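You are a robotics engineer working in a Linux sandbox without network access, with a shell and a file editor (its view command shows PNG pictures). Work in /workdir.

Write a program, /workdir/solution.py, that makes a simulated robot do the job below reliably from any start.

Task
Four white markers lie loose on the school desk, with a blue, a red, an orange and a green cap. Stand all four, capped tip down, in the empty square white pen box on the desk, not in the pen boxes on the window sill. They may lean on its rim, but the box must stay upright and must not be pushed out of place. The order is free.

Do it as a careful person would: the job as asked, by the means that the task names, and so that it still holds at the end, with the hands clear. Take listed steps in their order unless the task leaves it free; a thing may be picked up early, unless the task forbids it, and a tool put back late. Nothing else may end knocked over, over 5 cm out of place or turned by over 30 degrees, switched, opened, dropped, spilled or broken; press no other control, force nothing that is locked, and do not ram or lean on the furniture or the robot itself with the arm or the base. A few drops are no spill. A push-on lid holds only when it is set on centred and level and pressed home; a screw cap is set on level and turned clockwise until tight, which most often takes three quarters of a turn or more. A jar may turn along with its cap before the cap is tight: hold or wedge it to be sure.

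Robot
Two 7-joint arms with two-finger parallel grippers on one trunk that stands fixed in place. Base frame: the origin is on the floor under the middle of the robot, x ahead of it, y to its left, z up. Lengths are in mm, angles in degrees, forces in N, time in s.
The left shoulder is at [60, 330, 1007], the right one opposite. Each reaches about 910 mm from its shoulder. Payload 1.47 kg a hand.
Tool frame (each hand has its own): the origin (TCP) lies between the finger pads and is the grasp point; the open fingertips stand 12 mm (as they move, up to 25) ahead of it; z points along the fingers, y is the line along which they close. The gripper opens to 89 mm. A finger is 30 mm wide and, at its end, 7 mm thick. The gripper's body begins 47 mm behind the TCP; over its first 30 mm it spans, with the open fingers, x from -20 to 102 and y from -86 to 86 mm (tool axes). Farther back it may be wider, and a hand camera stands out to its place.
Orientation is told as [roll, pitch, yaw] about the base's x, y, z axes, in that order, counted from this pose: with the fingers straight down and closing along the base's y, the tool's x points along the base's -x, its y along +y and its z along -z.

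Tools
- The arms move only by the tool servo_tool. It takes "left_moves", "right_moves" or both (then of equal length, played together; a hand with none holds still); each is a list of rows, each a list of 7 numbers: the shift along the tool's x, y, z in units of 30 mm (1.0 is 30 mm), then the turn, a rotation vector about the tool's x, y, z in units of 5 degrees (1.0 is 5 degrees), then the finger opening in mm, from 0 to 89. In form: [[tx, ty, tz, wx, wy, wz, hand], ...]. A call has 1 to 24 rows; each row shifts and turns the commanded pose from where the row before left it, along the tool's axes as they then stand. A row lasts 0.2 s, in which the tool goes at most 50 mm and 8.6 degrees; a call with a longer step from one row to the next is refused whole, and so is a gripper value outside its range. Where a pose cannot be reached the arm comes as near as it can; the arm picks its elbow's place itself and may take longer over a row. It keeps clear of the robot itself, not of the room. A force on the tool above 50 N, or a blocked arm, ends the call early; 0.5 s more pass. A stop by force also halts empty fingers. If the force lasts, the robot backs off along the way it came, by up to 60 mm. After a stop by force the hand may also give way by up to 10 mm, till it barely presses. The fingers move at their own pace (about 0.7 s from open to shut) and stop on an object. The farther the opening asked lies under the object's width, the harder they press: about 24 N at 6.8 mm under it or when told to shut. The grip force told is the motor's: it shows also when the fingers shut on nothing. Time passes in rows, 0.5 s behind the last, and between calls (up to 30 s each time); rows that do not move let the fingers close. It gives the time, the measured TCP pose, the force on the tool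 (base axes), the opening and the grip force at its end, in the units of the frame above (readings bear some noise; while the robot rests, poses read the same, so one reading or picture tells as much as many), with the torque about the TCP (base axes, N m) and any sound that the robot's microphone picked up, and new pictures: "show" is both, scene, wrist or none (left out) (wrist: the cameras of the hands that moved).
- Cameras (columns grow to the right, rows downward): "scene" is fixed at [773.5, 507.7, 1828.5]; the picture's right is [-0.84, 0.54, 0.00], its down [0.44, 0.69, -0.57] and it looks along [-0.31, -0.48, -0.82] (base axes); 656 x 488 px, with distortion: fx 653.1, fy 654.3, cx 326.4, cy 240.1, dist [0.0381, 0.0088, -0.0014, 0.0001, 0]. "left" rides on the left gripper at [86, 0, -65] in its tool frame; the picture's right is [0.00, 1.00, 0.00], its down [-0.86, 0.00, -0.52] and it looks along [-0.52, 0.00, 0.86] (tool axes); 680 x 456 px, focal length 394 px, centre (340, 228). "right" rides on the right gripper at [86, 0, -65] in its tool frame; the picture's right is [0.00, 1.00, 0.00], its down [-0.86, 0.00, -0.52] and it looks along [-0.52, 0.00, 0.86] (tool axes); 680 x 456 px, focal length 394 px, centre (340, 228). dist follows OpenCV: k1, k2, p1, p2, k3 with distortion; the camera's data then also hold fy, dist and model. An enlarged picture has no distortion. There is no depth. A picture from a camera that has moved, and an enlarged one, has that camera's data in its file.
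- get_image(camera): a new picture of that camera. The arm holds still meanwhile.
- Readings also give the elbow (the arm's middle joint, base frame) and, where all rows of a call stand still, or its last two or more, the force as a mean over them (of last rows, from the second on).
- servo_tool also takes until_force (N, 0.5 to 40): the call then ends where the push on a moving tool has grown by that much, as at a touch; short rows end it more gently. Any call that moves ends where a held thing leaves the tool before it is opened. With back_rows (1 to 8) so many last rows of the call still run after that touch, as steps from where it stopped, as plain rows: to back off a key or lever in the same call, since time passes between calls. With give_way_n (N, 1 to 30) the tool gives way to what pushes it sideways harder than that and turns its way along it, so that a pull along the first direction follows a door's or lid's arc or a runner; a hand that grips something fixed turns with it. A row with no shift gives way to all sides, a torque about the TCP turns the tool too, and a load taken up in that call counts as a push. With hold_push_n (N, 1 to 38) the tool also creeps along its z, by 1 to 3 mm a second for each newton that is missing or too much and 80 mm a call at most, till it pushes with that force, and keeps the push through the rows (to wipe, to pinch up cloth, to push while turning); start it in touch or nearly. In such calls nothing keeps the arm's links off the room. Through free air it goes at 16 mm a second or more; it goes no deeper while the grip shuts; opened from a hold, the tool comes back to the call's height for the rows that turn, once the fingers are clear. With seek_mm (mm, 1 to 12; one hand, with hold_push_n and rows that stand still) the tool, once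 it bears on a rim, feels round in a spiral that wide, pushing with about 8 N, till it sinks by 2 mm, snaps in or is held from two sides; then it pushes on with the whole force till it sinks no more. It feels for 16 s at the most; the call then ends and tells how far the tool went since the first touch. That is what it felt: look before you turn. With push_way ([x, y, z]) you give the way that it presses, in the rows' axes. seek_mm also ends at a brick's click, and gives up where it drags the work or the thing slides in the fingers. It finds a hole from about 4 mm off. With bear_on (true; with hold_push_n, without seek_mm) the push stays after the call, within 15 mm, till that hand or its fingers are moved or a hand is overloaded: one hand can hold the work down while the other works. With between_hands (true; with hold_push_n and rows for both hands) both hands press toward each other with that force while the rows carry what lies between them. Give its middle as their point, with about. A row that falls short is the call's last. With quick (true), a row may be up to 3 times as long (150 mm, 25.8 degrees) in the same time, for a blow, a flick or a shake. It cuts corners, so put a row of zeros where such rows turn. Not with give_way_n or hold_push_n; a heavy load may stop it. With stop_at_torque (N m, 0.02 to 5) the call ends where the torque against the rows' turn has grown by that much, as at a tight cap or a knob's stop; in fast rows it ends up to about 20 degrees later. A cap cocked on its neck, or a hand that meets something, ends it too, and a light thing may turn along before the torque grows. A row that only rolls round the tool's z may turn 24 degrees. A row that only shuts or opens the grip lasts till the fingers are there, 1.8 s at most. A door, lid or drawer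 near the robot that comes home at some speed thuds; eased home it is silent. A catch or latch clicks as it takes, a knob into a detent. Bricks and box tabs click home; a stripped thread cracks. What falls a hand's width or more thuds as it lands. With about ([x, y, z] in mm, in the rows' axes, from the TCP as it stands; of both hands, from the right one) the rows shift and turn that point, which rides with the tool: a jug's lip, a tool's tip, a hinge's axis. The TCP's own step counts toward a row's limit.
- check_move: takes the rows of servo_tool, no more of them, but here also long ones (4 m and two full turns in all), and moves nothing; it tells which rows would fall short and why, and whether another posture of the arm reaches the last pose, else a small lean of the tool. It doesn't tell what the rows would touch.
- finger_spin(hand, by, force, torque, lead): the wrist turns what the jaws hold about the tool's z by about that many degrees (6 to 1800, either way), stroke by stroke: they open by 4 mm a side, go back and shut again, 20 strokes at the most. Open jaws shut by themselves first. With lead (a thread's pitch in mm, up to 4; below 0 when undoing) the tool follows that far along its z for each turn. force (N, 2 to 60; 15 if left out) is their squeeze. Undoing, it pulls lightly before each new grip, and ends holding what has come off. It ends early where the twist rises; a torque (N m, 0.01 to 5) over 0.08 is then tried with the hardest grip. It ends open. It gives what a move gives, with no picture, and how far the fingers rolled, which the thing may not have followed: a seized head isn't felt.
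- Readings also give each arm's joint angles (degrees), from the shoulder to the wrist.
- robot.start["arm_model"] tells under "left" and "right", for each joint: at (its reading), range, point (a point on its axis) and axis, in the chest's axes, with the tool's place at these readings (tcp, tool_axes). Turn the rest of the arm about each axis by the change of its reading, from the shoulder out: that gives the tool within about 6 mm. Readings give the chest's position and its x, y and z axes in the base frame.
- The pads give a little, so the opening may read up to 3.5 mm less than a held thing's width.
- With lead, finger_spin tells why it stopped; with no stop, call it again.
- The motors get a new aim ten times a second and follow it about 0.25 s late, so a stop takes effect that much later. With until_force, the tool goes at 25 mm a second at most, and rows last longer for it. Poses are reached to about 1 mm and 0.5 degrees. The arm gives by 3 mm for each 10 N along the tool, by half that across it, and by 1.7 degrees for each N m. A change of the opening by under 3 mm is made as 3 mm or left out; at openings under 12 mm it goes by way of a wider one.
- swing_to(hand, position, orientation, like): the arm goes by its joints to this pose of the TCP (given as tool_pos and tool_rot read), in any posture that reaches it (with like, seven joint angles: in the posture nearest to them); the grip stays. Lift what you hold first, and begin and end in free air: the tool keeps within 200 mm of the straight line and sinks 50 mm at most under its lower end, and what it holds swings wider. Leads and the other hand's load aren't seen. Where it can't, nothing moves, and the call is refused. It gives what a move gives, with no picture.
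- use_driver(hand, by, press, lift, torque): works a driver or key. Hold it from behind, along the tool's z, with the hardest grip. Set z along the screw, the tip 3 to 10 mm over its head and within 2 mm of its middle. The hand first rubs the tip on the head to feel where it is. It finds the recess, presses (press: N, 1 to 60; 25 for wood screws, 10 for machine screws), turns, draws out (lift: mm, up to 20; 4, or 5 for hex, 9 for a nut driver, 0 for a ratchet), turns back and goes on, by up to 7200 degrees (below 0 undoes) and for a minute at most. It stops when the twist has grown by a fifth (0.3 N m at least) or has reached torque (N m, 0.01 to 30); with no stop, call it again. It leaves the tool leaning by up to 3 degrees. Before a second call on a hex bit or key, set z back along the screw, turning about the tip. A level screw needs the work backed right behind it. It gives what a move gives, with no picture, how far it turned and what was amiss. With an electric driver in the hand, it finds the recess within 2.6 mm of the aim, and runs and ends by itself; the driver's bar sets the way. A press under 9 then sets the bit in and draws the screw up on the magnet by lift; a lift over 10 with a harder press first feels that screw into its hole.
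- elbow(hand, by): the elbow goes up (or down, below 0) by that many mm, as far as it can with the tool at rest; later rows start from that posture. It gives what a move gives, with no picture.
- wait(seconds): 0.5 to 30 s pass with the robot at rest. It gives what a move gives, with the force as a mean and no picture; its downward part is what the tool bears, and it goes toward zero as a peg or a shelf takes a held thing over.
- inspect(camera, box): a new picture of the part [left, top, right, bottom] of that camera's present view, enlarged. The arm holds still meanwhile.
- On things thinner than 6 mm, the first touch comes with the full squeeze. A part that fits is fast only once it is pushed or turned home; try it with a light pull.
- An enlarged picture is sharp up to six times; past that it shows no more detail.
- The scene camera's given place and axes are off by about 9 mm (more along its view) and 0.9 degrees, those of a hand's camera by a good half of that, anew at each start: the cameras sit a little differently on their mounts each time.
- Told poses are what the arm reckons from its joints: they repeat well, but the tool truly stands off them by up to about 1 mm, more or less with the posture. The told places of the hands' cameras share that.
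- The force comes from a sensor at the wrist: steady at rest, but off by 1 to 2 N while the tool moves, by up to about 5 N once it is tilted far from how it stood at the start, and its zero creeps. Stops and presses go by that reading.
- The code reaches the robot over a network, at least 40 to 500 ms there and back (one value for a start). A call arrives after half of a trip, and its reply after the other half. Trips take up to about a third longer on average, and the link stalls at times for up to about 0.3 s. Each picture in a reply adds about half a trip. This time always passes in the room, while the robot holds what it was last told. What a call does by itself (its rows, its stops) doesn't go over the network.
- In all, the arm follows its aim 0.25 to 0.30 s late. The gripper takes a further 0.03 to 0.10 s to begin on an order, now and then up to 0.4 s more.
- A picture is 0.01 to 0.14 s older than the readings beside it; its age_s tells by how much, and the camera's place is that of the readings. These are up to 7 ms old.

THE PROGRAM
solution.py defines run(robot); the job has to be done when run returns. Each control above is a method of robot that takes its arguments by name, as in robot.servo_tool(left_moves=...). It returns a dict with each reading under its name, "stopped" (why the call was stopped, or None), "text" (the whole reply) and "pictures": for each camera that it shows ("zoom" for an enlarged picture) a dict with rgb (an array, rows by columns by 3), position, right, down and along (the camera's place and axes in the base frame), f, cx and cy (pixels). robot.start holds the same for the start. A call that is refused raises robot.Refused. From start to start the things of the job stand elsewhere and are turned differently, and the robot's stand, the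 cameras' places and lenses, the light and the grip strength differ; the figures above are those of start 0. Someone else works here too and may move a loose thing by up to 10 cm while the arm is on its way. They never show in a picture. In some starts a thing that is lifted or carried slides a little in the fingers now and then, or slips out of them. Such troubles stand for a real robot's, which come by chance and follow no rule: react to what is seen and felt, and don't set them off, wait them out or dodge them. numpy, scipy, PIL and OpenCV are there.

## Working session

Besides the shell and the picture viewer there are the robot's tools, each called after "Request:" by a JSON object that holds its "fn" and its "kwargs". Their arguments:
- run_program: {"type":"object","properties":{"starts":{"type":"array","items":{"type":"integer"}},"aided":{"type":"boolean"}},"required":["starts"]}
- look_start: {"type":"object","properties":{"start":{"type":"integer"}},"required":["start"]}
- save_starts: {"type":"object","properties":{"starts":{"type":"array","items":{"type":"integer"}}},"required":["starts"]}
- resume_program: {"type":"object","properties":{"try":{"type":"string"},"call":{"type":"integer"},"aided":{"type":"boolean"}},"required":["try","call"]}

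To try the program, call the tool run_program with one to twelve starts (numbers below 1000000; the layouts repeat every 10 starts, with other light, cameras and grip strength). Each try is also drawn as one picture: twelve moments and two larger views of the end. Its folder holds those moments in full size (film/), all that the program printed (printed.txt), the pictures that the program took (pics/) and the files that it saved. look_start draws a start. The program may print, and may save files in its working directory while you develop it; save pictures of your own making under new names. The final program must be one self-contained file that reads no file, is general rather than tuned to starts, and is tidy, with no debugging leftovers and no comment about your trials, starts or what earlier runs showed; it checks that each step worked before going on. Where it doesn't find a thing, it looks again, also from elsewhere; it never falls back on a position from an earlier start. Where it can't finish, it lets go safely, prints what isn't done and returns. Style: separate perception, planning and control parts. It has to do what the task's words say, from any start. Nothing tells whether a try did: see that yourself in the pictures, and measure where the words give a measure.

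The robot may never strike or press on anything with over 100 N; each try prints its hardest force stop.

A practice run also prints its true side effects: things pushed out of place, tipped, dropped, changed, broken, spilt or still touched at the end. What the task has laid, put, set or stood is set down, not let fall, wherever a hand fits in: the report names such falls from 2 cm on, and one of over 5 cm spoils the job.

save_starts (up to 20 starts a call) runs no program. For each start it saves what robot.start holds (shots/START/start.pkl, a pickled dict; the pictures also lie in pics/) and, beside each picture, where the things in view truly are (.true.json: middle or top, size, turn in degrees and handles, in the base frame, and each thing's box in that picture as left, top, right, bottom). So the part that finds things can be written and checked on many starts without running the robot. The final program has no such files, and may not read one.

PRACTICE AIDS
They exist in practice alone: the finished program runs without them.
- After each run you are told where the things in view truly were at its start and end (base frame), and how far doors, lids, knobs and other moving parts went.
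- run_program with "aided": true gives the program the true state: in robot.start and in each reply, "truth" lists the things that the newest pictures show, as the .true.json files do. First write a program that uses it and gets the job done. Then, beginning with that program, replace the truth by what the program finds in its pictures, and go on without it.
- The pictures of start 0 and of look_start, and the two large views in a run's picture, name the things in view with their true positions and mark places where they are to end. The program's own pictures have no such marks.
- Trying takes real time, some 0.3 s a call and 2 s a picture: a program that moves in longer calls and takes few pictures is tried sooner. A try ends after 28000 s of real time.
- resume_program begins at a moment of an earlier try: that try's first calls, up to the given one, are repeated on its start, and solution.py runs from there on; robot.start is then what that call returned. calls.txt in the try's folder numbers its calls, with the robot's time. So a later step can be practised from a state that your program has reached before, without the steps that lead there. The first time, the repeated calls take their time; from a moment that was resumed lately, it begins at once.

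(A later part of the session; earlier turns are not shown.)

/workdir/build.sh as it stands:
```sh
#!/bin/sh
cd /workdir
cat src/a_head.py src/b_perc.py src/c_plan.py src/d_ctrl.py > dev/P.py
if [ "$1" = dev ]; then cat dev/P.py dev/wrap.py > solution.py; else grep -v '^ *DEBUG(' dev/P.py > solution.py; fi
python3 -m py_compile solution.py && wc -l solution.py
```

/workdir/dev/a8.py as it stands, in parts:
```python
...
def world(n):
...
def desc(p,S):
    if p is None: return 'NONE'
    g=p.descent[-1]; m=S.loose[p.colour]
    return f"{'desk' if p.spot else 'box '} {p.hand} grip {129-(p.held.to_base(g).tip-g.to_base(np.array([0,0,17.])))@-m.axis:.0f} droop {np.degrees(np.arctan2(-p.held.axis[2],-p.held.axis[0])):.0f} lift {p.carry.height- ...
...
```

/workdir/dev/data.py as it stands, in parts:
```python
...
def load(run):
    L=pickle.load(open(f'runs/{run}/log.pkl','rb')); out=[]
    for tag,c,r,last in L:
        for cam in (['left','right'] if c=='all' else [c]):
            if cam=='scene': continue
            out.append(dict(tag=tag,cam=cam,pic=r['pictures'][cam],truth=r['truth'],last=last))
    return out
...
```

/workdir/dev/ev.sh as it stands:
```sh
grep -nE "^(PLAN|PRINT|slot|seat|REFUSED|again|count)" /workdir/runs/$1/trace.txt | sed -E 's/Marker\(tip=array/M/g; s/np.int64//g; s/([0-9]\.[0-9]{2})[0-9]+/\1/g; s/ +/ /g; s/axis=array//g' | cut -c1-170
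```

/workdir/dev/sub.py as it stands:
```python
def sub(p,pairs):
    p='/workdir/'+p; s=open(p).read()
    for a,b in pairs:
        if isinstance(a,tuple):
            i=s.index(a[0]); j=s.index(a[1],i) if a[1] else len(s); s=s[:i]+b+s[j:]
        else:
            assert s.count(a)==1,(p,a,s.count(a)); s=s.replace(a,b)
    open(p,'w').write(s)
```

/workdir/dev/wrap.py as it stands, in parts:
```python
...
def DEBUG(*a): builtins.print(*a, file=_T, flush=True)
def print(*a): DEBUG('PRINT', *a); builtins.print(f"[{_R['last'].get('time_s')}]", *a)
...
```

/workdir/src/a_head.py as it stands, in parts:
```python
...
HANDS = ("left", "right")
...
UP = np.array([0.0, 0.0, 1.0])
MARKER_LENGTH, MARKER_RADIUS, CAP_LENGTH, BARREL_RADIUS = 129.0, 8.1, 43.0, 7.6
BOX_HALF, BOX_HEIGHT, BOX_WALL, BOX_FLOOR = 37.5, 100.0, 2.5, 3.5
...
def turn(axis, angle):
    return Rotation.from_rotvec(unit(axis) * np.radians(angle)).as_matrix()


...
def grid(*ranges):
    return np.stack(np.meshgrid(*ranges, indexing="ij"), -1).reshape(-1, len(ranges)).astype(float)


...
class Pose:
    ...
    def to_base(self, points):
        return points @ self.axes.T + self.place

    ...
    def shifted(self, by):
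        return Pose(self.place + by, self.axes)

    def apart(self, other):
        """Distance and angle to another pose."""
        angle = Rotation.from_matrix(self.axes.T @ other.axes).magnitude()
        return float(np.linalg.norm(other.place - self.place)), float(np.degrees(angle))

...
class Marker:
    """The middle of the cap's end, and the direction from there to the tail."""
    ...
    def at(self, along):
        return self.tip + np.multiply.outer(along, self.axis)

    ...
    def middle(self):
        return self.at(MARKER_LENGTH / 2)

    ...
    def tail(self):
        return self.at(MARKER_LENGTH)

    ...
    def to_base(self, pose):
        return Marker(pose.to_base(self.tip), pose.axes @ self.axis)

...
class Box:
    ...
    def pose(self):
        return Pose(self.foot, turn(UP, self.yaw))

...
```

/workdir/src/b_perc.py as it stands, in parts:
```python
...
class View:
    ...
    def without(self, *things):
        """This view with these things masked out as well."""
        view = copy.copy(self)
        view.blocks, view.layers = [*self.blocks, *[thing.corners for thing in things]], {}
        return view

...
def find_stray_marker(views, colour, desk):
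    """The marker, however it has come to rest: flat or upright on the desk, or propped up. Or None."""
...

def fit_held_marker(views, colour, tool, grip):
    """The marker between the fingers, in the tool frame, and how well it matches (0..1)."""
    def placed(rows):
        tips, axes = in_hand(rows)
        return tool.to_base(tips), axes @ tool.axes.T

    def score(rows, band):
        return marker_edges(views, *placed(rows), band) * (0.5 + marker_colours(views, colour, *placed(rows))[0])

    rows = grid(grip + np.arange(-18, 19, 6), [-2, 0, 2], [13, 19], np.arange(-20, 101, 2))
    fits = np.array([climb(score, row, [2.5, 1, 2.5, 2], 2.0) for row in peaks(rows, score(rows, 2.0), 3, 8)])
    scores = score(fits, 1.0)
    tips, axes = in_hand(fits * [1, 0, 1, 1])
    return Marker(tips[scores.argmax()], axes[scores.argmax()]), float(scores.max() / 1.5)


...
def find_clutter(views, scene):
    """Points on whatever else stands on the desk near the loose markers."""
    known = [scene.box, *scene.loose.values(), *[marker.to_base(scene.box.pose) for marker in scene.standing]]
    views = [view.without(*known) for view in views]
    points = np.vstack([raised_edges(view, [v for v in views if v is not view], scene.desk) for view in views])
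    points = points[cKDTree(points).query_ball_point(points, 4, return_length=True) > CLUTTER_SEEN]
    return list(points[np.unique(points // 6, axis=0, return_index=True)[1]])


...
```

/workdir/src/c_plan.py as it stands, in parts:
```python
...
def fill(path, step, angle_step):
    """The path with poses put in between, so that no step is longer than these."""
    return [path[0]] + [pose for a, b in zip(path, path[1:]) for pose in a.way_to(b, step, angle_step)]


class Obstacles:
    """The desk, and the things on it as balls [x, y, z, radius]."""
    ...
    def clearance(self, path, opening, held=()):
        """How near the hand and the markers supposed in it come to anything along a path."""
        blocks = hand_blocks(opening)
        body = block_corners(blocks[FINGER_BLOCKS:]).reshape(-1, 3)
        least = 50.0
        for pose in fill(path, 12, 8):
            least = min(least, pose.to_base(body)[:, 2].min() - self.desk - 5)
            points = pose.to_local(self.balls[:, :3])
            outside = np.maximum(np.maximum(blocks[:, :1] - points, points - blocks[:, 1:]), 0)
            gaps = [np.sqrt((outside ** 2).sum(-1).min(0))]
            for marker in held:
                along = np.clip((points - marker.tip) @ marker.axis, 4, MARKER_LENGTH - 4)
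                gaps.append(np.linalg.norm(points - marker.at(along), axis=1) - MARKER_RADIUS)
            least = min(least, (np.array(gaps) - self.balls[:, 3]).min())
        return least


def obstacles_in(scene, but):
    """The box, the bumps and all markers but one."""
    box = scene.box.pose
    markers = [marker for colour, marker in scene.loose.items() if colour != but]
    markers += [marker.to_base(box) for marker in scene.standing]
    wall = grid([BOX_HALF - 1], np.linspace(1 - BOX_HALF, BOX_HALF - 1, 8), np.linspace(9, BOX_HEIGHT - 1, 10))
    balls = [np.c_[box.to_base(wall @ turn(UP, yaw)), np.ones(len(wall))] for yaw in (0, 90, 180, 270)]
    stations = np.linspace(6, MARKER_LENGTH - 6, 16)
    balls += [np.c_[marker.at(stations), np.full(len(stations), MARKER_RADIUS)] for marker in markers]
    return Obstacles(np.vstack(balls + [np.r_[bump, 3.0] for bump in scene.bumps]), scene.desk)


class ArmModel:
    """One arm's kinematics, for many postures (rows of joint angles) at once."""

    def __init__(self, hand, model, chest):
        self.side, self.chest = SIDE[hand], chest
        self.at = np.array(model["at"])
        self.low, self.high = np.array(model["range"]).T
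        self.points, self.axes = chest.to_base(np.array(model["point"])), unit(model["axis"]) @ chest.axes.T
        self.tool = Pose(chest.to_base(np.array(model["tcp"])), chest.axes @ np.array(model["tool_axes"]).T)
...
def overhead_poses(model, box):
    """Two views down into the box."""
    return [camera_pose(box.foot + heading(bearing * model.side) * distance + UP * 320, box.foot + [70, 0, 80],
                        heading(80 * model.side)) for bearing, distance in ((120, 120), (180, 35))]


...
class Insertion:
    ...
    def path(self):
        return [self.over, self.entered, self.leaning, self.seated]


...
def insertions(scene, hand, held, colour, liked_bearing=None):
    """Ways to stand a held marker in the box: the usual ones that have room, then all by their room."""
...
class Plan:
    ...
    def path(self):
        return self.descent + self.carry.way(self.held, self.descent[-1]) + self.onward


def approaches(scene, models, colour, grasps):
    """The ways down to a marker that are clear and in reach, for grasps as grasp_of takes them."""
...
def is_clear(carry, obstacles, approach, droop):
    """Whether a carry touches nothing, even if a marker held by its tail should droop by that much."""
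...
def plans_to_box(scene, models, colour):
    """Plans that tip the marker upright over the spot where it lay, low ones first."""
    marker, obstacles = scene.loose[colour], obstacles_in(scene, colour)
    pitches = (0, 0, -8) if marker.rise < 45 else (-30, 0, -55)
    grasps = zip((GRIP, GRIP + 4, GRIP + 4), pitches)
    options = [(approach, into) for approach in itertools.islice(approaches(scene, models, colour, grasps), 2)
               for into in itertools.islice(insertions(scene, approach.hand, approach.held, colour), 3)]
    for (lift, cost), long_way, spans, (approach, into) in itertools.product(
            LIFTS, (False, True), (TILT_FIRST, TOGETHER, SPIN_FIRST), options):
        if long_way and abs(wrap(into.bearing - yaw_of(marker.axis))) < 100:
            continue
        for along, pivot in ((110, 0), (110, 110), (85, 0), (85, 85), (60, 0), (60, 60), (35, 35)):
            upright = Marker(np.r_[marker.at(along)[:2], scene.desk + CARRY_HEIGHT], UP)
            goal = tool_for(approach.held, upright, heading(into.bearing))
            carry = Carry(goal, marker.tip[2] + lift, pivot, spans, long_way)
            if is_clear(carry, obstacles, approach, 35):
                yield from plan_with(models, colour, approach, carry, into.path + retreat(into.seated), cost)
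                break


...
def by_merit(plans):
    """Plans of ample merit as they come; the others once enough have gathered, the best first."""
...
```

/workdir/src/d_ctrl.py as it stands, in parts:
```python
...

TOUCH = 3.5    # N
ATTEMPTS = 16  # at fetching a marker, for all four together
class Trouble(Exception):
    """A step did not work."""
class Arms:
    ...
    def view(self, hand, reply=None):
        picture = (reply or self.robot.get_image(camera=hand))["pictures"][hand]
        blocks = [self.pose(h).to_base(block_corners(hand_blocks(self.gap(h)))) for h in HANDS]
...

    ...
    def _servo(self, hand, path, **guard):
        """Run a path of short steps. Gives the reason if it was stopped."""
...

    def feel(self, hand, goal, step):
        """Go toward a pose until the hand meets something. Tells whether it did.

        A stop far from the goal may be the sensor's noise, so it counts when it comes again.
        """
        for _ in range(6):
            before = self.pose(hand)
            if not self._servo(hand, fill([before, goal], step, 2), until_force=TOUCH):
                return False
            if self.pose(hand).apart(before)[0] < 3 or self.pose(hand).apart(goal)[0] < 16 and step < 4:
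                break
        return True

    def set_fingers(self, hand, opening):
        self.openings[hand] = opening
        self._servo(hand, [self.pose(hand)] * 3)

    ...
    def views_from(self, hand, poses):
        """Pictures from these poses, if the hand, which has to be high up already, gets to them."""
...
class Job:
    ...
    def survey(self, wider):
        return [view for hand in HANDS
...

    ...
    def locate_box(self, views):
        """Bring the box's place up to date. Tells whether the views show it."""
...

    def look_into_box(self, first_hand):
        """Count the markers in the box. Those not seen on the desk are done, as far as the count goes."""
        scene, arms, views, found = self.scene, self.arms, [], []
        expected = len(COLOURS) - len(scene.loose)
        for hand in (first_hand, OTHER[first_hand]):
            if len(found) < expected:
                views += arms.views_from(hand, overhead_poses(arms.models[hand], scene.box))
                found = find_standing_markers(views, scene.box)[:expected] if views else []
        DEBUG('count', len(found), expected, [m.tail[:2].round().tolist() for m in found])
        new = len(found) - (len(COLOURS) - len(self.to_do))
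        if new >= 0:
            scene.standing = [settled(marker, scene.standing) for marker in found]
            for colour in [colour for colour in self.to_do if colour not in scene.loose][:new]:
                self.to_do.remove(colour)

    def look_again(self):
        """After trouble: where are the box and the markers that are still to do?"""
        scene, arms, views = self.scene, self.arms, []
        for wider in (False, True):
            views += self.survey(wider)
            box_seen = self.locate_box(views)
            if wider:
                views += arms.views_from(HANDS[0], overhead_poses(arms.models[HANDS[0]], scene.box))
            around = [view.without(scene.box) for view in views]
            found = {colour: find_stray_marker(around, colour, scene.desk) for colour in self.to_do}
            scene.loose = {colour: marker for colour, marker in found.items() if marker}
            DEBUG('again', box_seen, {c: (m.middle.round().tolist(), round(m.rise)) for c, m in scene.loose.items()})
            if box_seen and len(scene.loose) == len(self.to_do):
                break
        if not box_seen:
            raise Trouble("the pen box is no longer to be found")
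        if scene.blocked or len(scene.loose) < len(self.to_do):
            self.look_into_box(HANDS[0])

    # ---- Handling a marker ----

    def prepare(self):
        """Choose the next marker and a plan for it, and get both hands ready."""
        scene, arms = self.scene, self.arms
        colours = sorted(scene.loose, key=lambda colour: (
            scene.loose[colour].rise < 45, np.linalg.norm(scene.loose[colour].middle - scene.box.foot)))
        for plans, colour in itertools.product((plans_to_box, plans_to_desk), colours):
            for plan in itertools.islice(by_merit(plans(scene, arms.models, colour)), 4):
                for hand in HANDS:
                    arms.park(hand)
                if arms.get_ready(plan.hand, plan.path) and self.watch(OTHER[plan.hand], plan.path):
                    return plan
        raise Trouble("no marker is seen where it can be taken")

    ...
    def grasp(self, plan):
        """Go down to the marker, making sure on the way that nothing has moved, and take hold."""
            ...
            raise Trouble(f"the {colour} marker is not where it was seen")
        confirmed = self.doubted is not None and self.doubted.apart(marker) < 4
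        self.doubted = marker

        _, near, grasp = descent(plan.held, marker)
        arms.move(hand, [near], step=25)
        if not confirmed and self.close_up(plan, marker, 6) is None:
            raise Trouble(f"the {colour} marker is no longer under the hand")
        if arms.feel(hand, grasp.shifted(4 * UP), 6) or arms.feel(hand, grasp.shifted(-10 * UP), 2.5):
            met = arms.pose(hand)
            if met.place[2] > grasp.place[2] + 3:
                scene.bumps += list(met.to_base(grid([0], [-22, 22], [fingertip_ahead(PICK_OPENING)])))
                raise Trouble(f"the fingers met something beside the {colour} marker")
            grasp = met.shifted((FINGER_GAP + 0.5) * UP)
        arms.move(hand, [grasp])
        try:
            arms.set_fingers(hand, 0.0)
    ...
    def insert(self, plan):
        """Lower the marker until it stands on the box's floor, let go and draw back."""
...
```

View /workdir/dev/m.png

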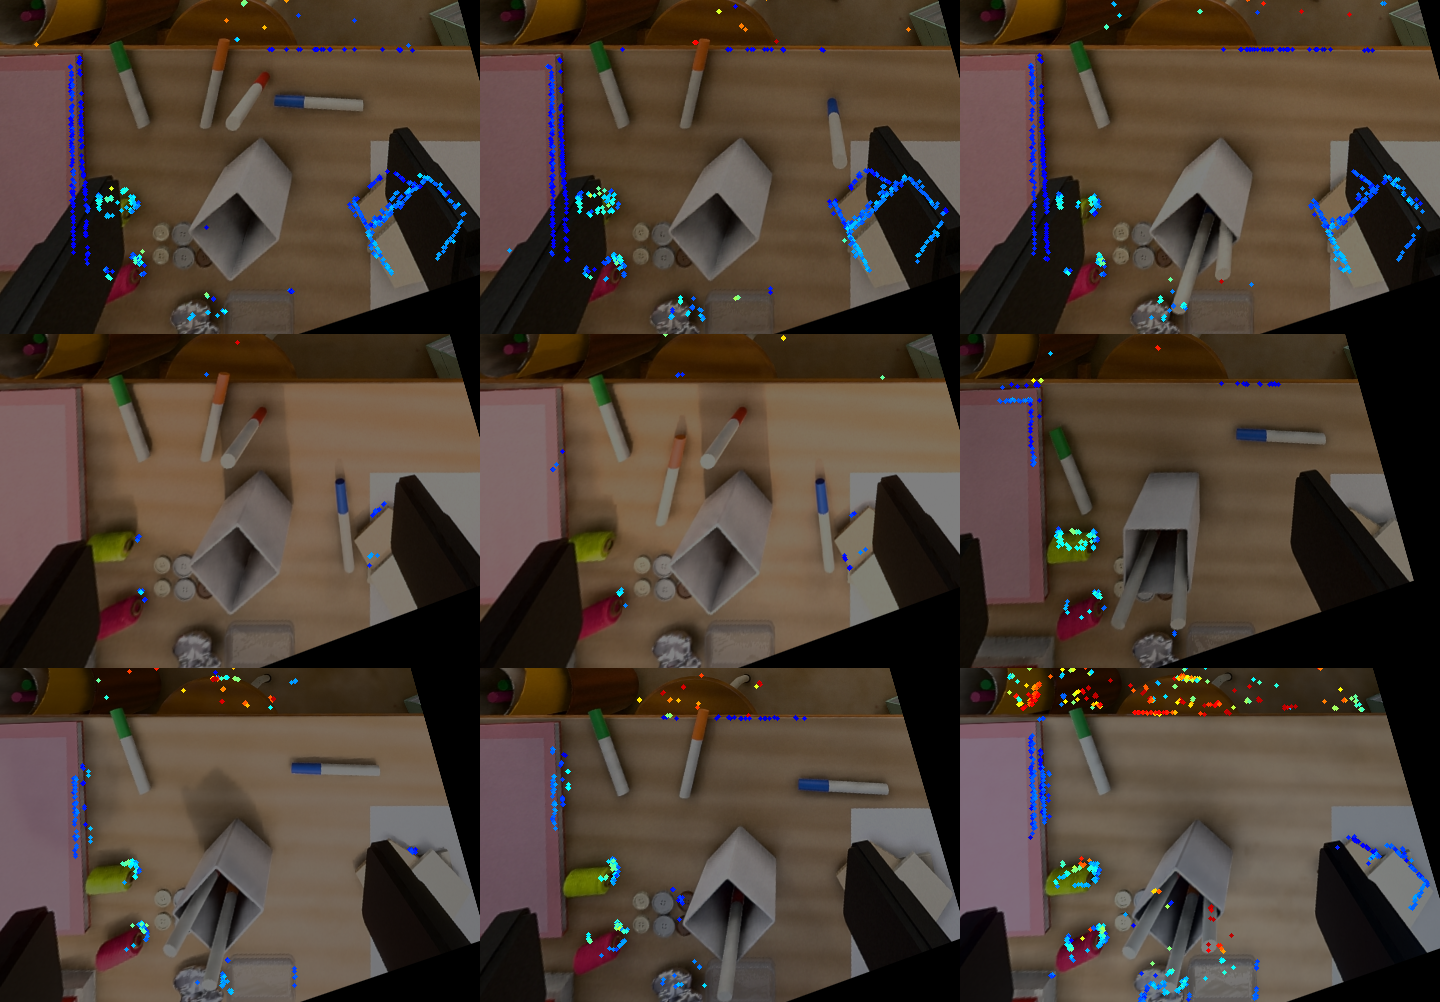

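```bash
cd /workdir/dev; cat > e1.py <<'EOF'
import pickle,glob,numpy as np
n=0
for p in sorted(glob.glob('../runs/0[01][089]*/log.pkl')):
    L=pickle.load(open(p,'rb'))
    for i,(name,k,r,last,st) in enumerate(L):
        if name=='servo_tool' and 'until_force' in k:
            n+=1
            h='left' if 'left_moves' in k else 'right'
            if r['stopped'] and 'until_force' in L[i+1][1]:
                r2=L[i+1][2]; r0=L[i-1][3]
                print(p[8:19],i,'/'.join(st[1:3]),'z',r[h+'_tool_pos'][2],'->',r2[h+'_tool_pos'][2],bool(r2['stopped']),'dF',np.round(np.array(r[h+'_ft_force'])-r0[h+'_ft_force'],1))
print(n)
EOF
python3 e1.py
```

```text
008_start1/ 132 insert/feel z 851.5 -> 851.5 True dF [0.4 0.1 1. ]
008_start5/ 98 insert/feel z 848.5 -> 848.4 True dF [ 0.2 -0.1  1.2]
009_start23 227 insert/feel z 971.9 -> 971.8 True dF [-0.8  0.4  1.3]
009_start23 316 insert/feel z 870.9 -> 871.1 True dF [-0.9  0.   2.7]
009_start23 361 insert/feel z 871.3 -> 871.4 True dF [-0.8 -0.1  2.1]
009_start23 406 insert/feel z 871.1 -> 871.3 True dF [-0.2  0.8  2.2]
009_start23 450 insert/feel z 972.0 -> 972.0 True dF [0.2 0.5 1. ]
009_start23 495 insert/feel z 871.6 -> 871.6 True dF [-0.6  0.7  0.2]
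009_start23 540 insert/feel z 871.2 -> 871.5 True dF [-0.1  0.2  0.1]
009_start24 202 insert/feel z 869.6 -> 869.9 True dF [ 0.1 -0.7  1.5]
009_start24 247 insert/feel z 870.1 -> 870.2 True dF [-0.2 -0.5  0.7]
009_start24 292 insert/feel z 870.1 -> 870.2 True dF [0.  0.4 0.8]
009_start24 337 insert/feel z 870.2 -> 870.5 True dF [-0.5 -0.2  2.3]
009_start24 382 insert/feel z 870.6 -> 870.8 True dF [-0.5 -0.3  2.7]
009_start24 427 insert/feel z 870.1 -> 870.4 True dF [-0.3  0.   0.8]
009_start24 472 insert/feel z 870.6 -> 870.6 True dF [-0.5 -0.4  2.2]
009_start24 517 insert/feel z 870.3 -> 870.4 True dF [0.2 0.2 0.8]
009_start24 582 insert/feel z 870.4 -> 870.6 True dF [-0.3 -0.1  0.4]
010_start33 164 insert/feel z 845.7 -> 845.8 True dF [0.3 0.4 0.4]
010_start35 236 grasp/feel z 759.2 -> 756.2 True dF [-0.4 -0.3  2. ]
010_start35 237 grasp/feel z 756.2 -> 754.5 False dF [0.5 0.6 0.9]
010_start36 149 insert/feel z 848.4 -> 848.3 True dF [0.2 0.  1. ]
712
```

```bash
cd /workdir; python3 - <<'EOF'
import sys; sys.path.insert(0,'dev')
from sub import sub
sub('src/b_perc.py',[('''on the desk near the loose markers."""''','''on the desk, which begins where the markers lay at first."""'''),
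('''    points = points[cKDTree''','''    points = points[points[:, 0] > min(min(spot.tip[0], spot.tail[0]) for spot in scene.spots) + 25]
    points = points[cKDTree''')])
sub('src/c_plan.py',[(('def obstacles_in','class ArmModel'),'''def obstacles_in(scene, colour):
    """Everything known around a loose marker, but for the marker itself and what touches it."""
    box, own = scene.box.pose, scene.loose[colour]
    markers = [marker for marker in scene.loose.values() if marker is not own]
    markers += [marker.to_base(box) for marker in scene.standing]
    wall = grid([BOX_HALF - 1], np.linspace(1 - BOX_HALF, BOX_HALF - 1, 8), np.linspace(9, BOX_HEIGHT - 1, 10))
    others = np.reshape(scene.bumps + scene.clutter, (-1, 3))
    others = others[(own.distance(others) > MARKER_RADIUS + 4) & (own.distance(others) < 250)]
    groups = [(box.to_base(wall @ turn(UP, yaw)), 1.0) for yaw in (0, 90, 180, 270)] + [(others, 2.0)]
    groups += [(marker.at(np.linspace(6, MARKER_LENGTH - 6, 16)), MARKER_RADIUS) for marker in markers]
    return Obstacles(np.vstack([np.c_[points, np.full(len(points), radius)] for points, radius in groups]), scene.desk)


'''),
('''            for marker in held:
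                along = np.clip((points - marker.tip) @ marker.axis, 4, MARKER_LENGTH - 4)
                gaps.append(np.linalg.norm(points - marker.at(along), axis=1) - MARKER_RADIUS)
''','''            gaps += [marker.distance(points) - MARKER_RADIUS for marker in held]
'''),
('if is_clear(carry, obstacles, approach, 35):','if is_clear(carry, obstacles, approach, droop):'),
('''    pitches = (0, 0, -8) if marker.rise < 45 else (-30, 0, -55)
''','''    pitches, droop = ((0, 0, -8), 35) if marker.rise < 45 else ((-30, 0, -55), 0)
''')])
sub('src/a_head.py',[('''    def apart(self, other):
        """How far the ends''','''    def distance(self, points):
        """How far points lie from the marker's core."""
        along = np.clip((points - self.tip) @ self.axis, 4, MARKER_LENGTH - 4)
        return np.linalg.norm(points - self.at(along), axis=1)

    def apart(self, other):
        """How far the ends''')])
sub('src/d_ctrl.py',[('TOUCH = 3.5 ','TOUCH = 3.0 '),
(('    def feel(','    def set_fingers'),'''    def feel(self, hand, goal, step):
        """Go toward a pose until the hand meets something. Tells whether it did."""
        return bool(self._servo(hand, fill([self.pose(hand), goal], step, 2), until_force=TOUCH))

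'''),
('if arms.feel(hand, grasp.shifted(4 * UP), 6) or arms.feel(hand, grasp.shifted(-10 * UP), 2.5):','if arms.feel(hand, grasp.shifted(-10 * UP), 2.5):'),
(('    def look_again(','    # ---- Handling'),'''    def look_again(self):
        """After trouble: where are the box and the markers still to do, and what else is near them?"""
        scene, arms = self.scene, self.arms
        views = self.survey(False) + self.survey(True)
        if not self.locate_box(views):
            raise Trouble("the pen box is no longer to be found")
        scene.loose = find_loose_markers(views, scene, self.to_do)
        if len(scene.loose) < len(self.to_do):
            for hand in HANDS:
                views += arms.views_from(hand, overhead_poses(arms.models[hand], scene.box))
            scene.loose.update(find_loose_markers(views, scene, set(self.to_do) - set(scene.loose)))
        if scene.blocked or len(scene.loose) < len(self.to_do):
            self.look_into_box(HANDS[0])
        scene.clutter = find_clutter(views, scene)
        DEBUG('again', len(scene.clutter), {c: (m.middle.round().tolist(), round(m.rise)) for c, m in scene.loose.items()})

'''),
('''        for plans, colour in itertools.product((plans_to_box, plans_to_desk), colours):
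            for plan in itertools.islice(by_merit(plans(scene, arms.models, colour)), 4):''','''        scenes = [scene, replace(scene, clutter=[])] if scene.clutter else [scene]
        for known, plans, colour in itertools.product(scenes, (plans_to_box, plans_to_desk), colours):
            for plan in itertools.islice(by_merit(plans(known, arms.models, colour)), 4):'''),
])
sub('src/b_perc.py',[('''def fit_held_marker(''','''def find_loose_markers(views, scene, colours):
    """Those markers of these colours that are seen outside the box."""
    views = [view.without(scene.box) for view in views]
    found = {colour: find_stray_marker(views, colour, scene.desk) for colour in colours}
    return {colour: marker for colour, marker in found.items() if marker}


def fit_held_marker(''')])
EOF
./build.sh dev; cd dev; cat > e2.py <<'EOF'
from a8 import *
models,S=world(35)
S.loose['red']=Marker(np.array([605.,1,720]),UP)
for a in approaches(S,models,'red',zip((9,13,13),(-30,0,-55))): print(a.hand,a.held,a.reserves.max(),[(np.array(w.slot),w.bearing) for w in itertools.islice(insertions(S,a.hand,a.held,'red'),3)])
for p in itertools.islice(plans_to_box(S,models,'red'),5): print(desc(p,S))
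EOF
python3 e2.py
```

```text
1560 solution.py
left Marker(tip=array([ 60.        ,   0.        , 118.79234686]), axis=array([-0.5      , -0.       , -0.8660254])) 29.998798645431048 [(array([ 11., -11.,  27., -27.]), np.int64(-3)), (array([ 11., -11.,  27., -27.]), np.int64(10)), (array([ 11., -11.,  27., -27.]), np.int64(-16))]
right Marker(tip=array([ 60.        ,   0.        , 118.79234686]), axis=array([-0.5      , -0.       , -0.8660254])) 29.998770015798417 [(array([ 11., -11.,  27., -27.]), np.int64(3)), (array([ 11., -11.,  27., -27.]), np.int64(-10)), (array([ 11., -11.,  27., -27.]), np.int64(-20))]
left Marker(tip=array([7.10295144e-15, 0.00000000e+00, 1.30869298e+02]), axis=array([-6.123234e-17, -0.000000e+00, -1.000000e+00])) 29.99472292046472 [(array([ 11., -11.,  27., -27.]), np.int64(-3)), (array([ 11., -11.,  27., -27.]), np.int64(10)), (array([ 11., -11.,  27., -27.]), np.int64(-16))]
right Marker(tip=array([7.10295144e-15, 0.00000000e+00, 1.30869298e+02]), axis=array([-6.123234e-17, -0.000000e+00, -1.000000e+00])) 29.99447962106905 [(array([ 11., -11.,  27., -27.]), np.int64(3)), (array([ 11., -11.,  27., -27.]), np.int64(-10)), (array([ 11., -11.,  27., -27.]), np.int64(-20))]
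left Marker(tip=array([95.02163714,  0.        , 81.40416503]), axis=array([-0.81915204, -0.        , -0.57357644])) 16.95127854791913 [(array([ 11., -11.,  27., -27.]), np.int64(-3)), (array([ 11., -11.,  27., -27.]), np.int64(10)), (array([ 11., -11.,  27., -27.]), np.int64(-16))]
right Marker(tip=array([95.02163714,  0.        , 81.40416503]), axis=array([-0.81915204, -0.        , -0.57357644])) 16.751408437038748 [(array([ 11., -11.,  27., -27.]), np.int64(3)), (array([ 11., -11.,  27., -27.]), np.int64(-10)), (array([ 11., -11.,  27., -27.]), np.int64(-20))]
box  left grip 11 droop 60 lift 17 merit 11 long False
box  right grip 11 droop 60 lift 17 merit 13 long False
box  left grip 11 droop 60 lift 17 merit 11 long False
box  right grip 11 droop 60 lift 17 merit 13 long False
box  left grip 11 droop 60 lift 17 merit 11 long False
```

```bash
cd /workdir; python3 - <<'EOF'
import sys; sys.path.insert(0,'dev')
from sub import sub
sub('src/d_ctrl.py',[(('        if len(scene.loose) < len(self.to_do):\n            for hand','        scene.clutter = find'),'''        if scene.blocked or len(scene.loose) < len(self.to_do):
            views += self.look_into_box(HANDS[0])
            scene.loose.update(find_loose_markers(views, scene, set(self.to_do) - set(scene.loose)))
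'''),
('''are done, as far as the count goes."""''','''are done, as far as the count goes.

        Gives the views taken.
        """'''),
('''                self.to_do.remove(colour)
''','''                self.to_do.remove(colour)
        return views
''')])
EOF
./build.sh dev; du -sh runs; df -h /workdir | tail -1
```

```text
1561 solution.py
3.4G	runs
/dev/vda        252G  5.2G   76G   7% /
```

Request:
{"fn": "run_program", "kwargs": {"starts": [35,37,38,39,40,41,42,43,44,45,46,47], "aided": true}}

```text
start 35: the program ran to its end; ended at 475 s after 191 calls; force stops 0; side effects: none; picture: runs/011_start35/film.png
truly, at the start (base frame, mm): marker middle [637.0, 86.0, 728.0], turned -4.0 degrees; white pen box middle [741.0, -4.0, 770.0], turned 130.0 degrees; marker middle [607.0, 2.0, 728.0], turned -6.0 degrees; marker middle [607.0, -66.0, 728.0], turned -6.0 degrees; marker middle [609.0, -192.0, 728.0], turned 9.0 degrees
truly, at the end (base frame, mm): marker middle [744.0, 24.0, 789.0], turned -4.0 degrees; white pen box middle [743.0, -4.0, 770.0], turned 130.0 degrees; marker middle [773.0, -7.0, 789.0], turned -5.0 degrees; marker middle [737.0, -33.0, 789.0], turned 4.0 degrees; marker middle [754.0, -2.0, 788.0], turned 2.0 degrees
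truly, parts that move: lamp shade turns from -50 (shut) to 50 (open) degrees: 0 at the start, 0 to 0 on the way, 0 at the end; clear bead case lid turns from 0 (shut) to 105 (open) degrees: -0 at the start, -0 to -0 on the way, -0 at the end; stapler arm turns from 0 (shut) to 16 (open) degrees: -0 at the start, -0 to -0 on the way, -0 at the end
[265.6] Looking again: the marker is no longer between the fingers.
[474.8] All four markers stand cap down in the pen box.

start 37: the program ran to its end; ended at 349 s after 148 calls; force stops 0; side effects: none; picture: runs/011_start37/film.png
truly, at the start (base frame, mm): marker middle [587.0, 135.0, 728.0], turned -4.0 degrees; white pen box middle [704.0, 23.0, 770.0], turned -179.0 degrees; marker middle [557.0, 52.0, 728.0], turned -6.0 degrees; marker middle [557.0, -16.0, 728.0], turned -6.0 degrees; marker middle [559.0, -142.0, 728.0], turned 9.0 degrees; twine reel middle [742.0, -165.0, 736.0], turned -86.0 degrees
truly, at the end (base frame, mm): marker middle [706.0, 1.0, 788.0], turned 0.0 degrees; white pen box middle [705.0, 22.0, 770.0], turned -179.0 degrees; marker middle [724.0, 45.0, 789.0], turned -3.0 degrees; marker middle [725.0, 0.0, 789.0], turned 1.0 degrees; marker middle [705.0, 43.0, 788.0], turned -4.0 degrees; pink paper middle [680.0, -330.0, 732.0], its own corners [[538.0, -233.0, 732.0], [542.0, -433.0, 732.0], [822.0, -428.0, 732.0], [818.0, -228.0, 732.0]], 100% lying open; pink folder middle [675.0, -330.0, 726.0], turned -88.0 degrees
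truly, parts that move: lamp shade turns from -50 (shut) to 50 (open) degrees: 0 at the start, 0 to 0 on the way, 0 at the end
[348.6] All four markers stand cap down in the pen box.

start 38: the program ran to its end; ended at 344 s after 149 calls; force stops 0; side effects: none; picture: runs/011_start38/film.png
truly, at the start (base frame, mm): marker middle [537.0, 185.0, 728.0], turned -4.0 degrees; white pen box middle [630.0, 21.0, 770.0], turned -96.0 degrees; marker middle [507.0, 102.0, 728.0], turned -6.0 degrees; marker middle [507.0, 34.0, 728.0], turned -6.0 degrees; marker middle [509.0, -92.0, 728.0], turned 9.0 degrees
truly, at the end (base frame, mm): marker middle [632.0, 42.0, 788.0], turned 11.0 degrees; white pen box middle [631.0, 20.0, 770.0], turned -96.0 degrees; marker middle [648.0, -3.0, 789.0], turned -2.0 degrees; marker middle [652.0, 42.0, 789.0], turned -6.0 degrees; marker middle [628.0, -1.0, 788.0], turned 1.0 degrees; pink paper middle [630.0, -280.0, 732.0], its own corners [[488.0, -183.0, 732.0], [492.0, -383.0, 732.0], [772.0, -378.0, 732.0], [768.0, -178.0, 732.0]], 100% lying open; pink folder middle [625.0, -280.0, 726.0], turned -88.0 degrees
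truly, parts that move: lamp shade turns from -50 (shut) to 50 (open) degrees: 0 at the start, 0 to 0 on the way, 0 at the end
[343.7] All four markers stand cap down in the pen box.

start 39: the program ran to its end; ended at 368 s after 150 calls; force stops 0; side effects: none; picture: runs/011_start39/film.png
truly, at the start (base frame, mm): marker middle [637.0, 185.0, 728.0], turned -4.0 degrees; white pen box middle [730.0, 30.0, 770.0], turned 91.0 degrees; marker middle [607.0, 102.0, 728.0], turned -6.0 degrees; marker middle [607.0, 34.0, 728.0], turned -6.0 degrees; marker middle [609.0, -92.0, 728.0], turned 9.0 degrees
truly, at the end (base frame, mm): marker middle [730.0, 52.0, 788.0], turned 10.0 degrees; white pen box middle [732.0, 30.0, 770.0], turned 91.0 degrees; marker middle [752.0, 9.0, 789.0], turned 0.0 degrees; marker middle [751.0, 54.0, 789.0], turned 0.0 degrees; marker middle [731.0, 9.0, 788.0], turned -10.0 degrees
truly, parts that move: lamp shade turns from -50 (shut) to 50 (open) degrees: 0 at the start, 0 to 0 on the way, 0 at the end
[368.3] All four markers stand cap down in the pen box.

start 40: the program ran to its end; ended at 409 s after 183 calls; force stops 0; side effects: none; picture: runs/011_start40/film.png
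truly, at the start (base frame, mm): marker middle [537.0, 85.0, 728.0], turned -4.0 degrees; white pen box middle [628.0, -8.0, 770.0], turned 91.0 degrees; marker middle [507.0, 2.0, 728.0], turned -6.0 degrees; marker middle [507.0, -66.0, 728.0], turned -6.0 degrees; marker middle [509.0, -192.0, 728.0], turned 9.0 degrees; twine reel middle [692.0, -215.0, 736.0], turned -86.0 degrees; pink paper middle [630.0, -380.0, 732.0], its own corners [[488.0, -283.0, 732.0], [492.0, -483.0, 732.0], [772.0, -478.0, 732.0], [768.0, -278.0, 732.0]], 100% lying open; pink folder middle [625.0, -380.0, 726.0], turned -88.0 degrees
truly, at the end (base frame, mm): marker middle [629.0, -28.0, 788.0], turned -3.0 degrees; white pen box middle [629.0, -8.0, 770.0], turned 91.0 degrees; marker middle [648.0, 16.0, 789.0], turned -3.0 degrees; marker middle [648.0, -29.0, 788.0], turned -1.0 degrees; marker middle [628.0, 14.0, 788.0], turned -11.0 degrees; pink paper middle [630.0, -380.0, 732.0], its own corners [[488.0, -283.0, 732.0], [492.0, -483.0, 732.0], [772.0, -478.0, 732.0], [768.0, -278.0, 732.0]], 100% lying open; pink folder middle [625.0, -380.0, 726.0], turned -88.0 degrees; twine reel middle [692.0, -215.0, 736.0], turned -86.0 degrees
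truly, parts that move: lamp shade turns from -50 (shut) to 50 (open) degrees: 0 at the start, 0 to 0 on the way, 0 at the end; stapler arm turns from 0 (shut) to 16 (open) degrees: -0 at the start, -0 to -0 on the way, -0 at the end; clear bead case lid turns from 0 (shut) to 105 (open) degrees: -0 at the start, -0 to -0 on the way, -0 at the end; lamp arm turns from -25 (shut) to 15 (open) degrees: -0 at the start, -0 to -0 on the way, -0 at the end
[127.1] Looking again: the blue marker is no longer under the hand.
[408.8] All four markers stand cap down in the pen box.

start 41: the simulator could not run this start; take another

start 42: the program ran to its end; ended at 578 s after 221 calls; force stops 0; side effects: none; picture: runs/011_start42/film.png
truly, at the start (base frame, mm): marker middle [587.0, 85.0, 728.0], turned -4.0 degrees; white pen box middle [773.0, -22.0, 770.0], turned -2.0 degrees; marker middle [557.0, 2.0, 728.0], turned -6.0 degrees; marker middle [557.0, -66.0, 728.0], turned -6.0 degrees; marker middle [559.0, -192.0, 728.0], turned 9.0 degrees; pink paper middle [680.0, -380.0, 732.0], its own corners [[538.0, -283.0, 732.0], [542.0, -483.0, 732.0], [822.0, -478.0, 732.0], [818.0, -278.0, 732.0]], 100% lying open; pink folder middle [675.0, -380.0, 726.0], turned -88.0 degrees
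truly, at the end (base frame, mm): marker middle [795.0, 0.0, 789.0], turned -3.0 degrees; white pen box middle [775.0, -22.0, 770.0], turned -2.0 degrees; marker middle [793.0, -44.0, 788.0], turned -1.0 degrees; marker middle [773.0, -44.0, 788.0], turned 4.0 degrees; marker middle [774.0, -1.0, 788.0], turned -10.0 degrees
truly, parts that move: lamp shade turns from -50 (shut) to 50 (open) degrees: 0 at the start, 0 to 0 on the way, 0 at the end; stapler arm turns from 0 (shut) to 16 (open) degrees: -0 at the start, -0 to -0 on the way, -0 at the end; clear bead case lid turns from 0 (shut) to 105 (open) degrees: -0 at the start, -0 to -0 on the way, -0 at the end
[255.3] Looking again: the red marker is not seen standing in the box.
[423.9] Looking again: the orange marker is not seen standing in the box.
[578.3] All four markers stand cap down in the pen box.

start 43: the program ran to its end; ended at 490 s after 183 calls; force stops 0; side effects: none; picture: runs/011_start43/film.png
truly, at the start (base frame, mm): marker middle [587.0, 135.0, 728.0], turned -4.0 degrees; white pen box middle [723.0, 50.0, 770.0], turned -43.0 degrees; marker middle [557.0, 52.0, 728.0], turned -6.0 degrees; marker middle [557.0, -16.0, 728.0], turned -6.0 degrees; marker middle [559.0, -142.0, 728.0], turned 9.0 degrees
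truly, at the end (base frame, mm): marker middle [756.0, 51.0, 789.0], turned -2.0 degrees; white pen box middle [725.0, 50.0, 770.0], turned -43.0 degrees; marker middle [724.0, 21.0, 789.0], turned -2.0 degrees; marker middle [722.0, 77.0, 788.0], turned 1.0 degrees; marker middle [737.0, 49.0, 789.0], turned 3.0 degrees; pink paper middle [680.0, -330.0, 732.0], its own corners [[538.0, -233.0, 732.0], [542.0, -433.0, 732.0], [822.0, -428.0, 732.0], [818.0, -228.0, 732.0]], 100% lying open; pink folder middle [675.0, -330.0, 726.0], turned -88.0 degrees
truly, parts that move: lamp shade turns from -50 (shut) to 50 (open) degrees: 0 at the start, 0 to 0 on the way, 0 at the end; clear bead case lid turns from 0 (shut) to 105 (open) degrees: -0 at the start, -0 to -0 on the way, -0 at the end
[191.1] Looking again: the red marker is no longer under the hand.
[490.0] All four markers stand cap down in the pen box.

start 44: the program ran to its end; ended at 396 s after 147 calls; force stops 0; side effects: none; picture: runs/011_start44/film.png
truly, at the start (base frame, mm): marker middle [587.0, 135.0, 728.0], turned -4.0 degrees; white pen box middle [714.0, 15.0, 770.0], turned -133.0 degrees; marker middle [557.0, 52.0, 728.0], turned -6.0 degrees; marker middle [557.0, -16.0, 728.0], turned -6.0 degrees; marker middle [559.0, -142.0, 728.0], turned 9.0 degrees; twine reel middle [742.0, -165.0, 736.0], turned -86.0 degrees; pink paper middle [680.0, -330.0, 732.0], its own corners [[538.0, -233.0, 732.0], [542.0, -433.0, 732.0], [822.0, -428.0, 732.0], [818.0, -228.0, 732.0]], 100% lying open
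truly, at the end (base frame, mm): marker middle [710.0, 46.0, 789.0], turned -3.0 degrees; white pen box middle [715.0, 15.0, 770.0], turned -133.0 degrees; marker middle [715.0, -11.0, 788.0], turned 0.0 degrees; marker middle [745.0, 16.0, 789.0], turned 1.0 degrees; marker middle [727.0, 17.0, 788.0], turned 3.0 degrees; pink paper middle [680.0, -330.0, 732.0], its own corners [[538.0, -233.0, 732.0], [542.0, -433.0, 732.0], [822.0, -428.0, 732.0], [818.0, -228.0, 732.0]], 100% lying open; pink folder middle [675.0, -330.0, 726.0], turned -88.0 degrees
truly, parts that move: clear bead case lid turns from 0 (shut) to 105 (open) degrees: -0 at the start, -0 to -0 on the way, -0 at the end; lamp shade turns from -50 (shut) to 50 (open) degrees: 0 at the start, 0 to 0 on the way, 0 at the end
[396.0] All four markers stand cap down in the pen box.

start 45: the simulator could not run this start; take another

start 46: the program ran to its end; ended at 393 s after 156 calls; force stops 0; side effects: none; picture: runs/011_start46/film.png
truly, at the start (base frame, mm): marker middle [637.0, 185.0, 728.0], turned -4.0 degrees; white pen box middle [759.0, 90.0, 770.0], turned 29.0 degrees; marker middle [607.0, 102.0, 728.0], turned -6.0 degrees; marker middle [607.0, 34.0, 728.0], turned -6.0 degrees; marker middle [609.0, -92.0, 728.0], turned 9.0 degrees
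truly, at the end (base frame, mm): marker middle [765.0, 119.0, 789.0], turned 9.0 degrees; white pen box middle [761.0, 90.0, 770.0], turned 29.0 degrees; marker middle [789.0, 81.0, 789.0], turned -2.0 degrees; marker middle [748.0, 62.0, 789.0], turned -2.0 degrees; marker middle [772.0, 87.0, 789.0], turned -10.0 degrees
truly, parts that move: lamp shade turns from -50 (shut) to 50 (open) degrees: 0 at the start, 0 to 0 on the way, 0 at the end
[393.3] All four markers stand cap down in the pen box.

start 47: the program did not end by itself; ended at 97 s after 58 calls; force stops 0; side effects: none; picture: runs/011_start47/film.png
truly, at the start (base frame, mm): marker middle [587.0, 135.0, 728.0], turned -4.0 degrees; white pen box middle [704.0, 23.0, 770.0], turned -179.0 degrees; marker middle [557.0, 52.0, 728.0], turned -6.0 degrees; marker middle [557.0, -16.0, 728.0], turned -6.0 degrees; marker middle [559.0, -142.0, 728.0], turned 9.0 degrees; pink paper middle [680.0, -330.0, 732.0], its own corners [[538.0, -233.0, 732.0], [542.0, -433.0, 732.0], [822.0, -428.0, 732.0], [818.0, -228.0, 732.0]], 100% lying open; pink folder middle [675.0, -330.0, 726.0], turned -88.0 degrees
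truly, at the end (base frame, mm): marker middle [587.0, 135.0, 728.0], turned -4.0 degrees; white pen box middle [704.0, 23.0, 770.0], turned -179.0 degrees; marker middle [580.0, 33.0, 728.0], turned 69.0 degrees; marker middle [557.0, -16.0, 728.0], turned -6.0 degrees; marker middle [559.0, -142.0, 728.0], turned 9.0 degrees; lamp shade middle [928.0, -105.0, 1164.0], turned to 0.0 degrees (shut -50.0, open 50.0); twine reel middle [742.0, -165.0, 736.0], turned -86.0 degrees; button middle [781.0, -98.0, 722.0], turned -73.0 degrees; button middle [784.0, -66.0, 722.0], turned -99.0 degrees; button middle [782.0, -31.0, 722.0], turned -96.0 degrees; pink paper middle [680.0, -330.0, 732.0], its own corners [[538.0, -233.0, 732.0], [542.0, -433.0, 732.0], [822.0, -428.0, 732.0], [818.0, -228.0, 732.0]], 100% lying open; button middle [816.0, -98.0, 722.0], turned -90.0 degrees; pink folder middle [675.0, -330.0, 726.0], turned -88.0 degrees; button middle [818.0, -64.0, 722.0], turned -93.0 degrees; twine reel middle [843.0, -152.0, 736.0], turned -65.0 degrees; button middle [818.0, -33.0, 722.0], turned -76.0 degrees
truly, parts that move: lamp shade turns from -50 (shut) to 50 (open) degrees: 0 at the start, 0 to 0 on the way, 0 at the end; clear bead case lid turns from 0 (shut) to 105 (open) degrees: -0 at the start, -0 to -0 on the way, -0 at the end; stapler arm turns from 0 (shut) to 16 (open) degrees: -0 at the start, -0 to -0 on the way, -0 at the end
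[65.9] Looking again: the red marker is no longer under the hand.
```

```bash
cd /workdir; cat runs/011_start47/printed.txt | tail -5; tail -3 runs/011_start47/calls.txt | cut -c1-200; ls -la runs/011_start47 runs/011_start41 runs/011_start45 2>&1 | grep -v "^total"| cut -c23-; dmesg 2>/dev/null | tail -8 | cut -c1-200; free -m; nproc; tail -2 runs/011_start41/trace.txt | cut -c1-150;  tail -2 runs/011_start45/trace.txt | cut -c1-150; sh dev/ev.sh 011_start42 | grep -v PLAN
```

```text
[65.9] Looking again: the red marker is no longer under the hand.
56 94.8 s get_image
57 96.4 s servo_tool
58 96.5 s get_image

ent  4096 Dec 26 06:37 .
ent  4096 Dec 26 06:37 ..
ent  4096 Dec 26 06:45 .link
ent  4096 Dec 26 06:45 pics
ent    67 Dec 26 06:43 printed.txt
ent 75405 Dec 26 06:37 solution.py
ent  6693 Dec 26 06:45 trace.txt


ent  4096 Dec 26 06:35 .
ent  4096 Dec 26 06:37 ..
ent  4096 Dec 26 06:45 .link
ent  4096 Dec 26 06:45 pics
ent    68 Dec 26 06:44 printed.txt
ent 75405 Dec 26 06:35 solution.py
ent 10930 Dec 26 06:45 trace.txt


ent    4096 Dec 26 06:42 .
ent    4096 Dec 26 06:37 ..
ent    1178 Jan  1  1970 calls.txt
ent    4096 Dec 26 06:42 film
ent 1412638 Jan  1  1970 film.png
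ent    4096 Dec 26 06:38 pics
ent      66 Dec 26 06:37 printed.txt
ent   75405 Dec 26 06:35 solution.py
ent    6702 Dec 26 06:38 trace.txt
               total        used        free      shared  buff/cache   available
Mem:            3984         374        3304          13         531        3610
Swap:              0           0           0
2
57 look_again/survey/views_from/move servo right t102.8 p[593.4, -118.1, 1064.9] r[2.9, -7.5, -0.5] q[144, -32, -101, 86, -35, 80, -137] g88.9 F[0.0, 
58 look_again/survey/views_from/view get_i right
88 look_again/survey/views_from/move servo right t173.7 p[594.3, -119.5, 1062.5] r[2.6, -7.3, -0.7] q[154, -21, -121, 87, -20, 75, -145] g88.8 F[-0.7,
89 look_again/survey/views_from/view get_i right
47:slot [ 5. 15. 28. 25.] -3 []
52:seat True 3.4
61:count 1 1 [[34.0, 30.0]]
86:slot [ 5. -15. 28. -25.] -3 [([5.0, 15.0], [33.0, 30.0])]
91:seat True 3.3
106:count 1 2 [[33.0, 28.0]]
107:PRINT Looking again: the red marker is not seen standing in the box.
138:count 2 2 [[34.0, 29.0], [34.0, -32.0]]
139:again 1371 {'orange': ([555.0, -66.0, 728.0], 0), 'green': ([558.0, -192.0, 728.0], 0)}
164:slot [-19. -13. 4. -26.] 3 [([5.0, 15.0], [34.0, 29.0]), ([7.0, -14.0], [34.0, -32.0])]
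169:seat True 2.4
186:count 1 3 [[33.0, 30.0]]
187:PRINT Looking again: the orange marker is not seen standing in the box.
218:count 3 3 [[33.0, 30.0], [35.0, -31.0], [17.0, -30.0]]
219:again 1271 {'green': ([557.0, -192.0, 728.0], 0)}
244:slot [-19. 13. 4. 26.] -10 [([5.0, 15.0], [33.0, 30.0]), ([7.0, -14.0], [35.0, -31.0]), ([-19.0, -13.0], [17.0, -30.0])]
249:seat True 2.8
258:count 4 4 [[17.0, 30.0], [34.0, 30.0], [17.0, -31.0], [34.0, -32.0]]
260:PRINT All four markers stand cap down in the pen box.
```

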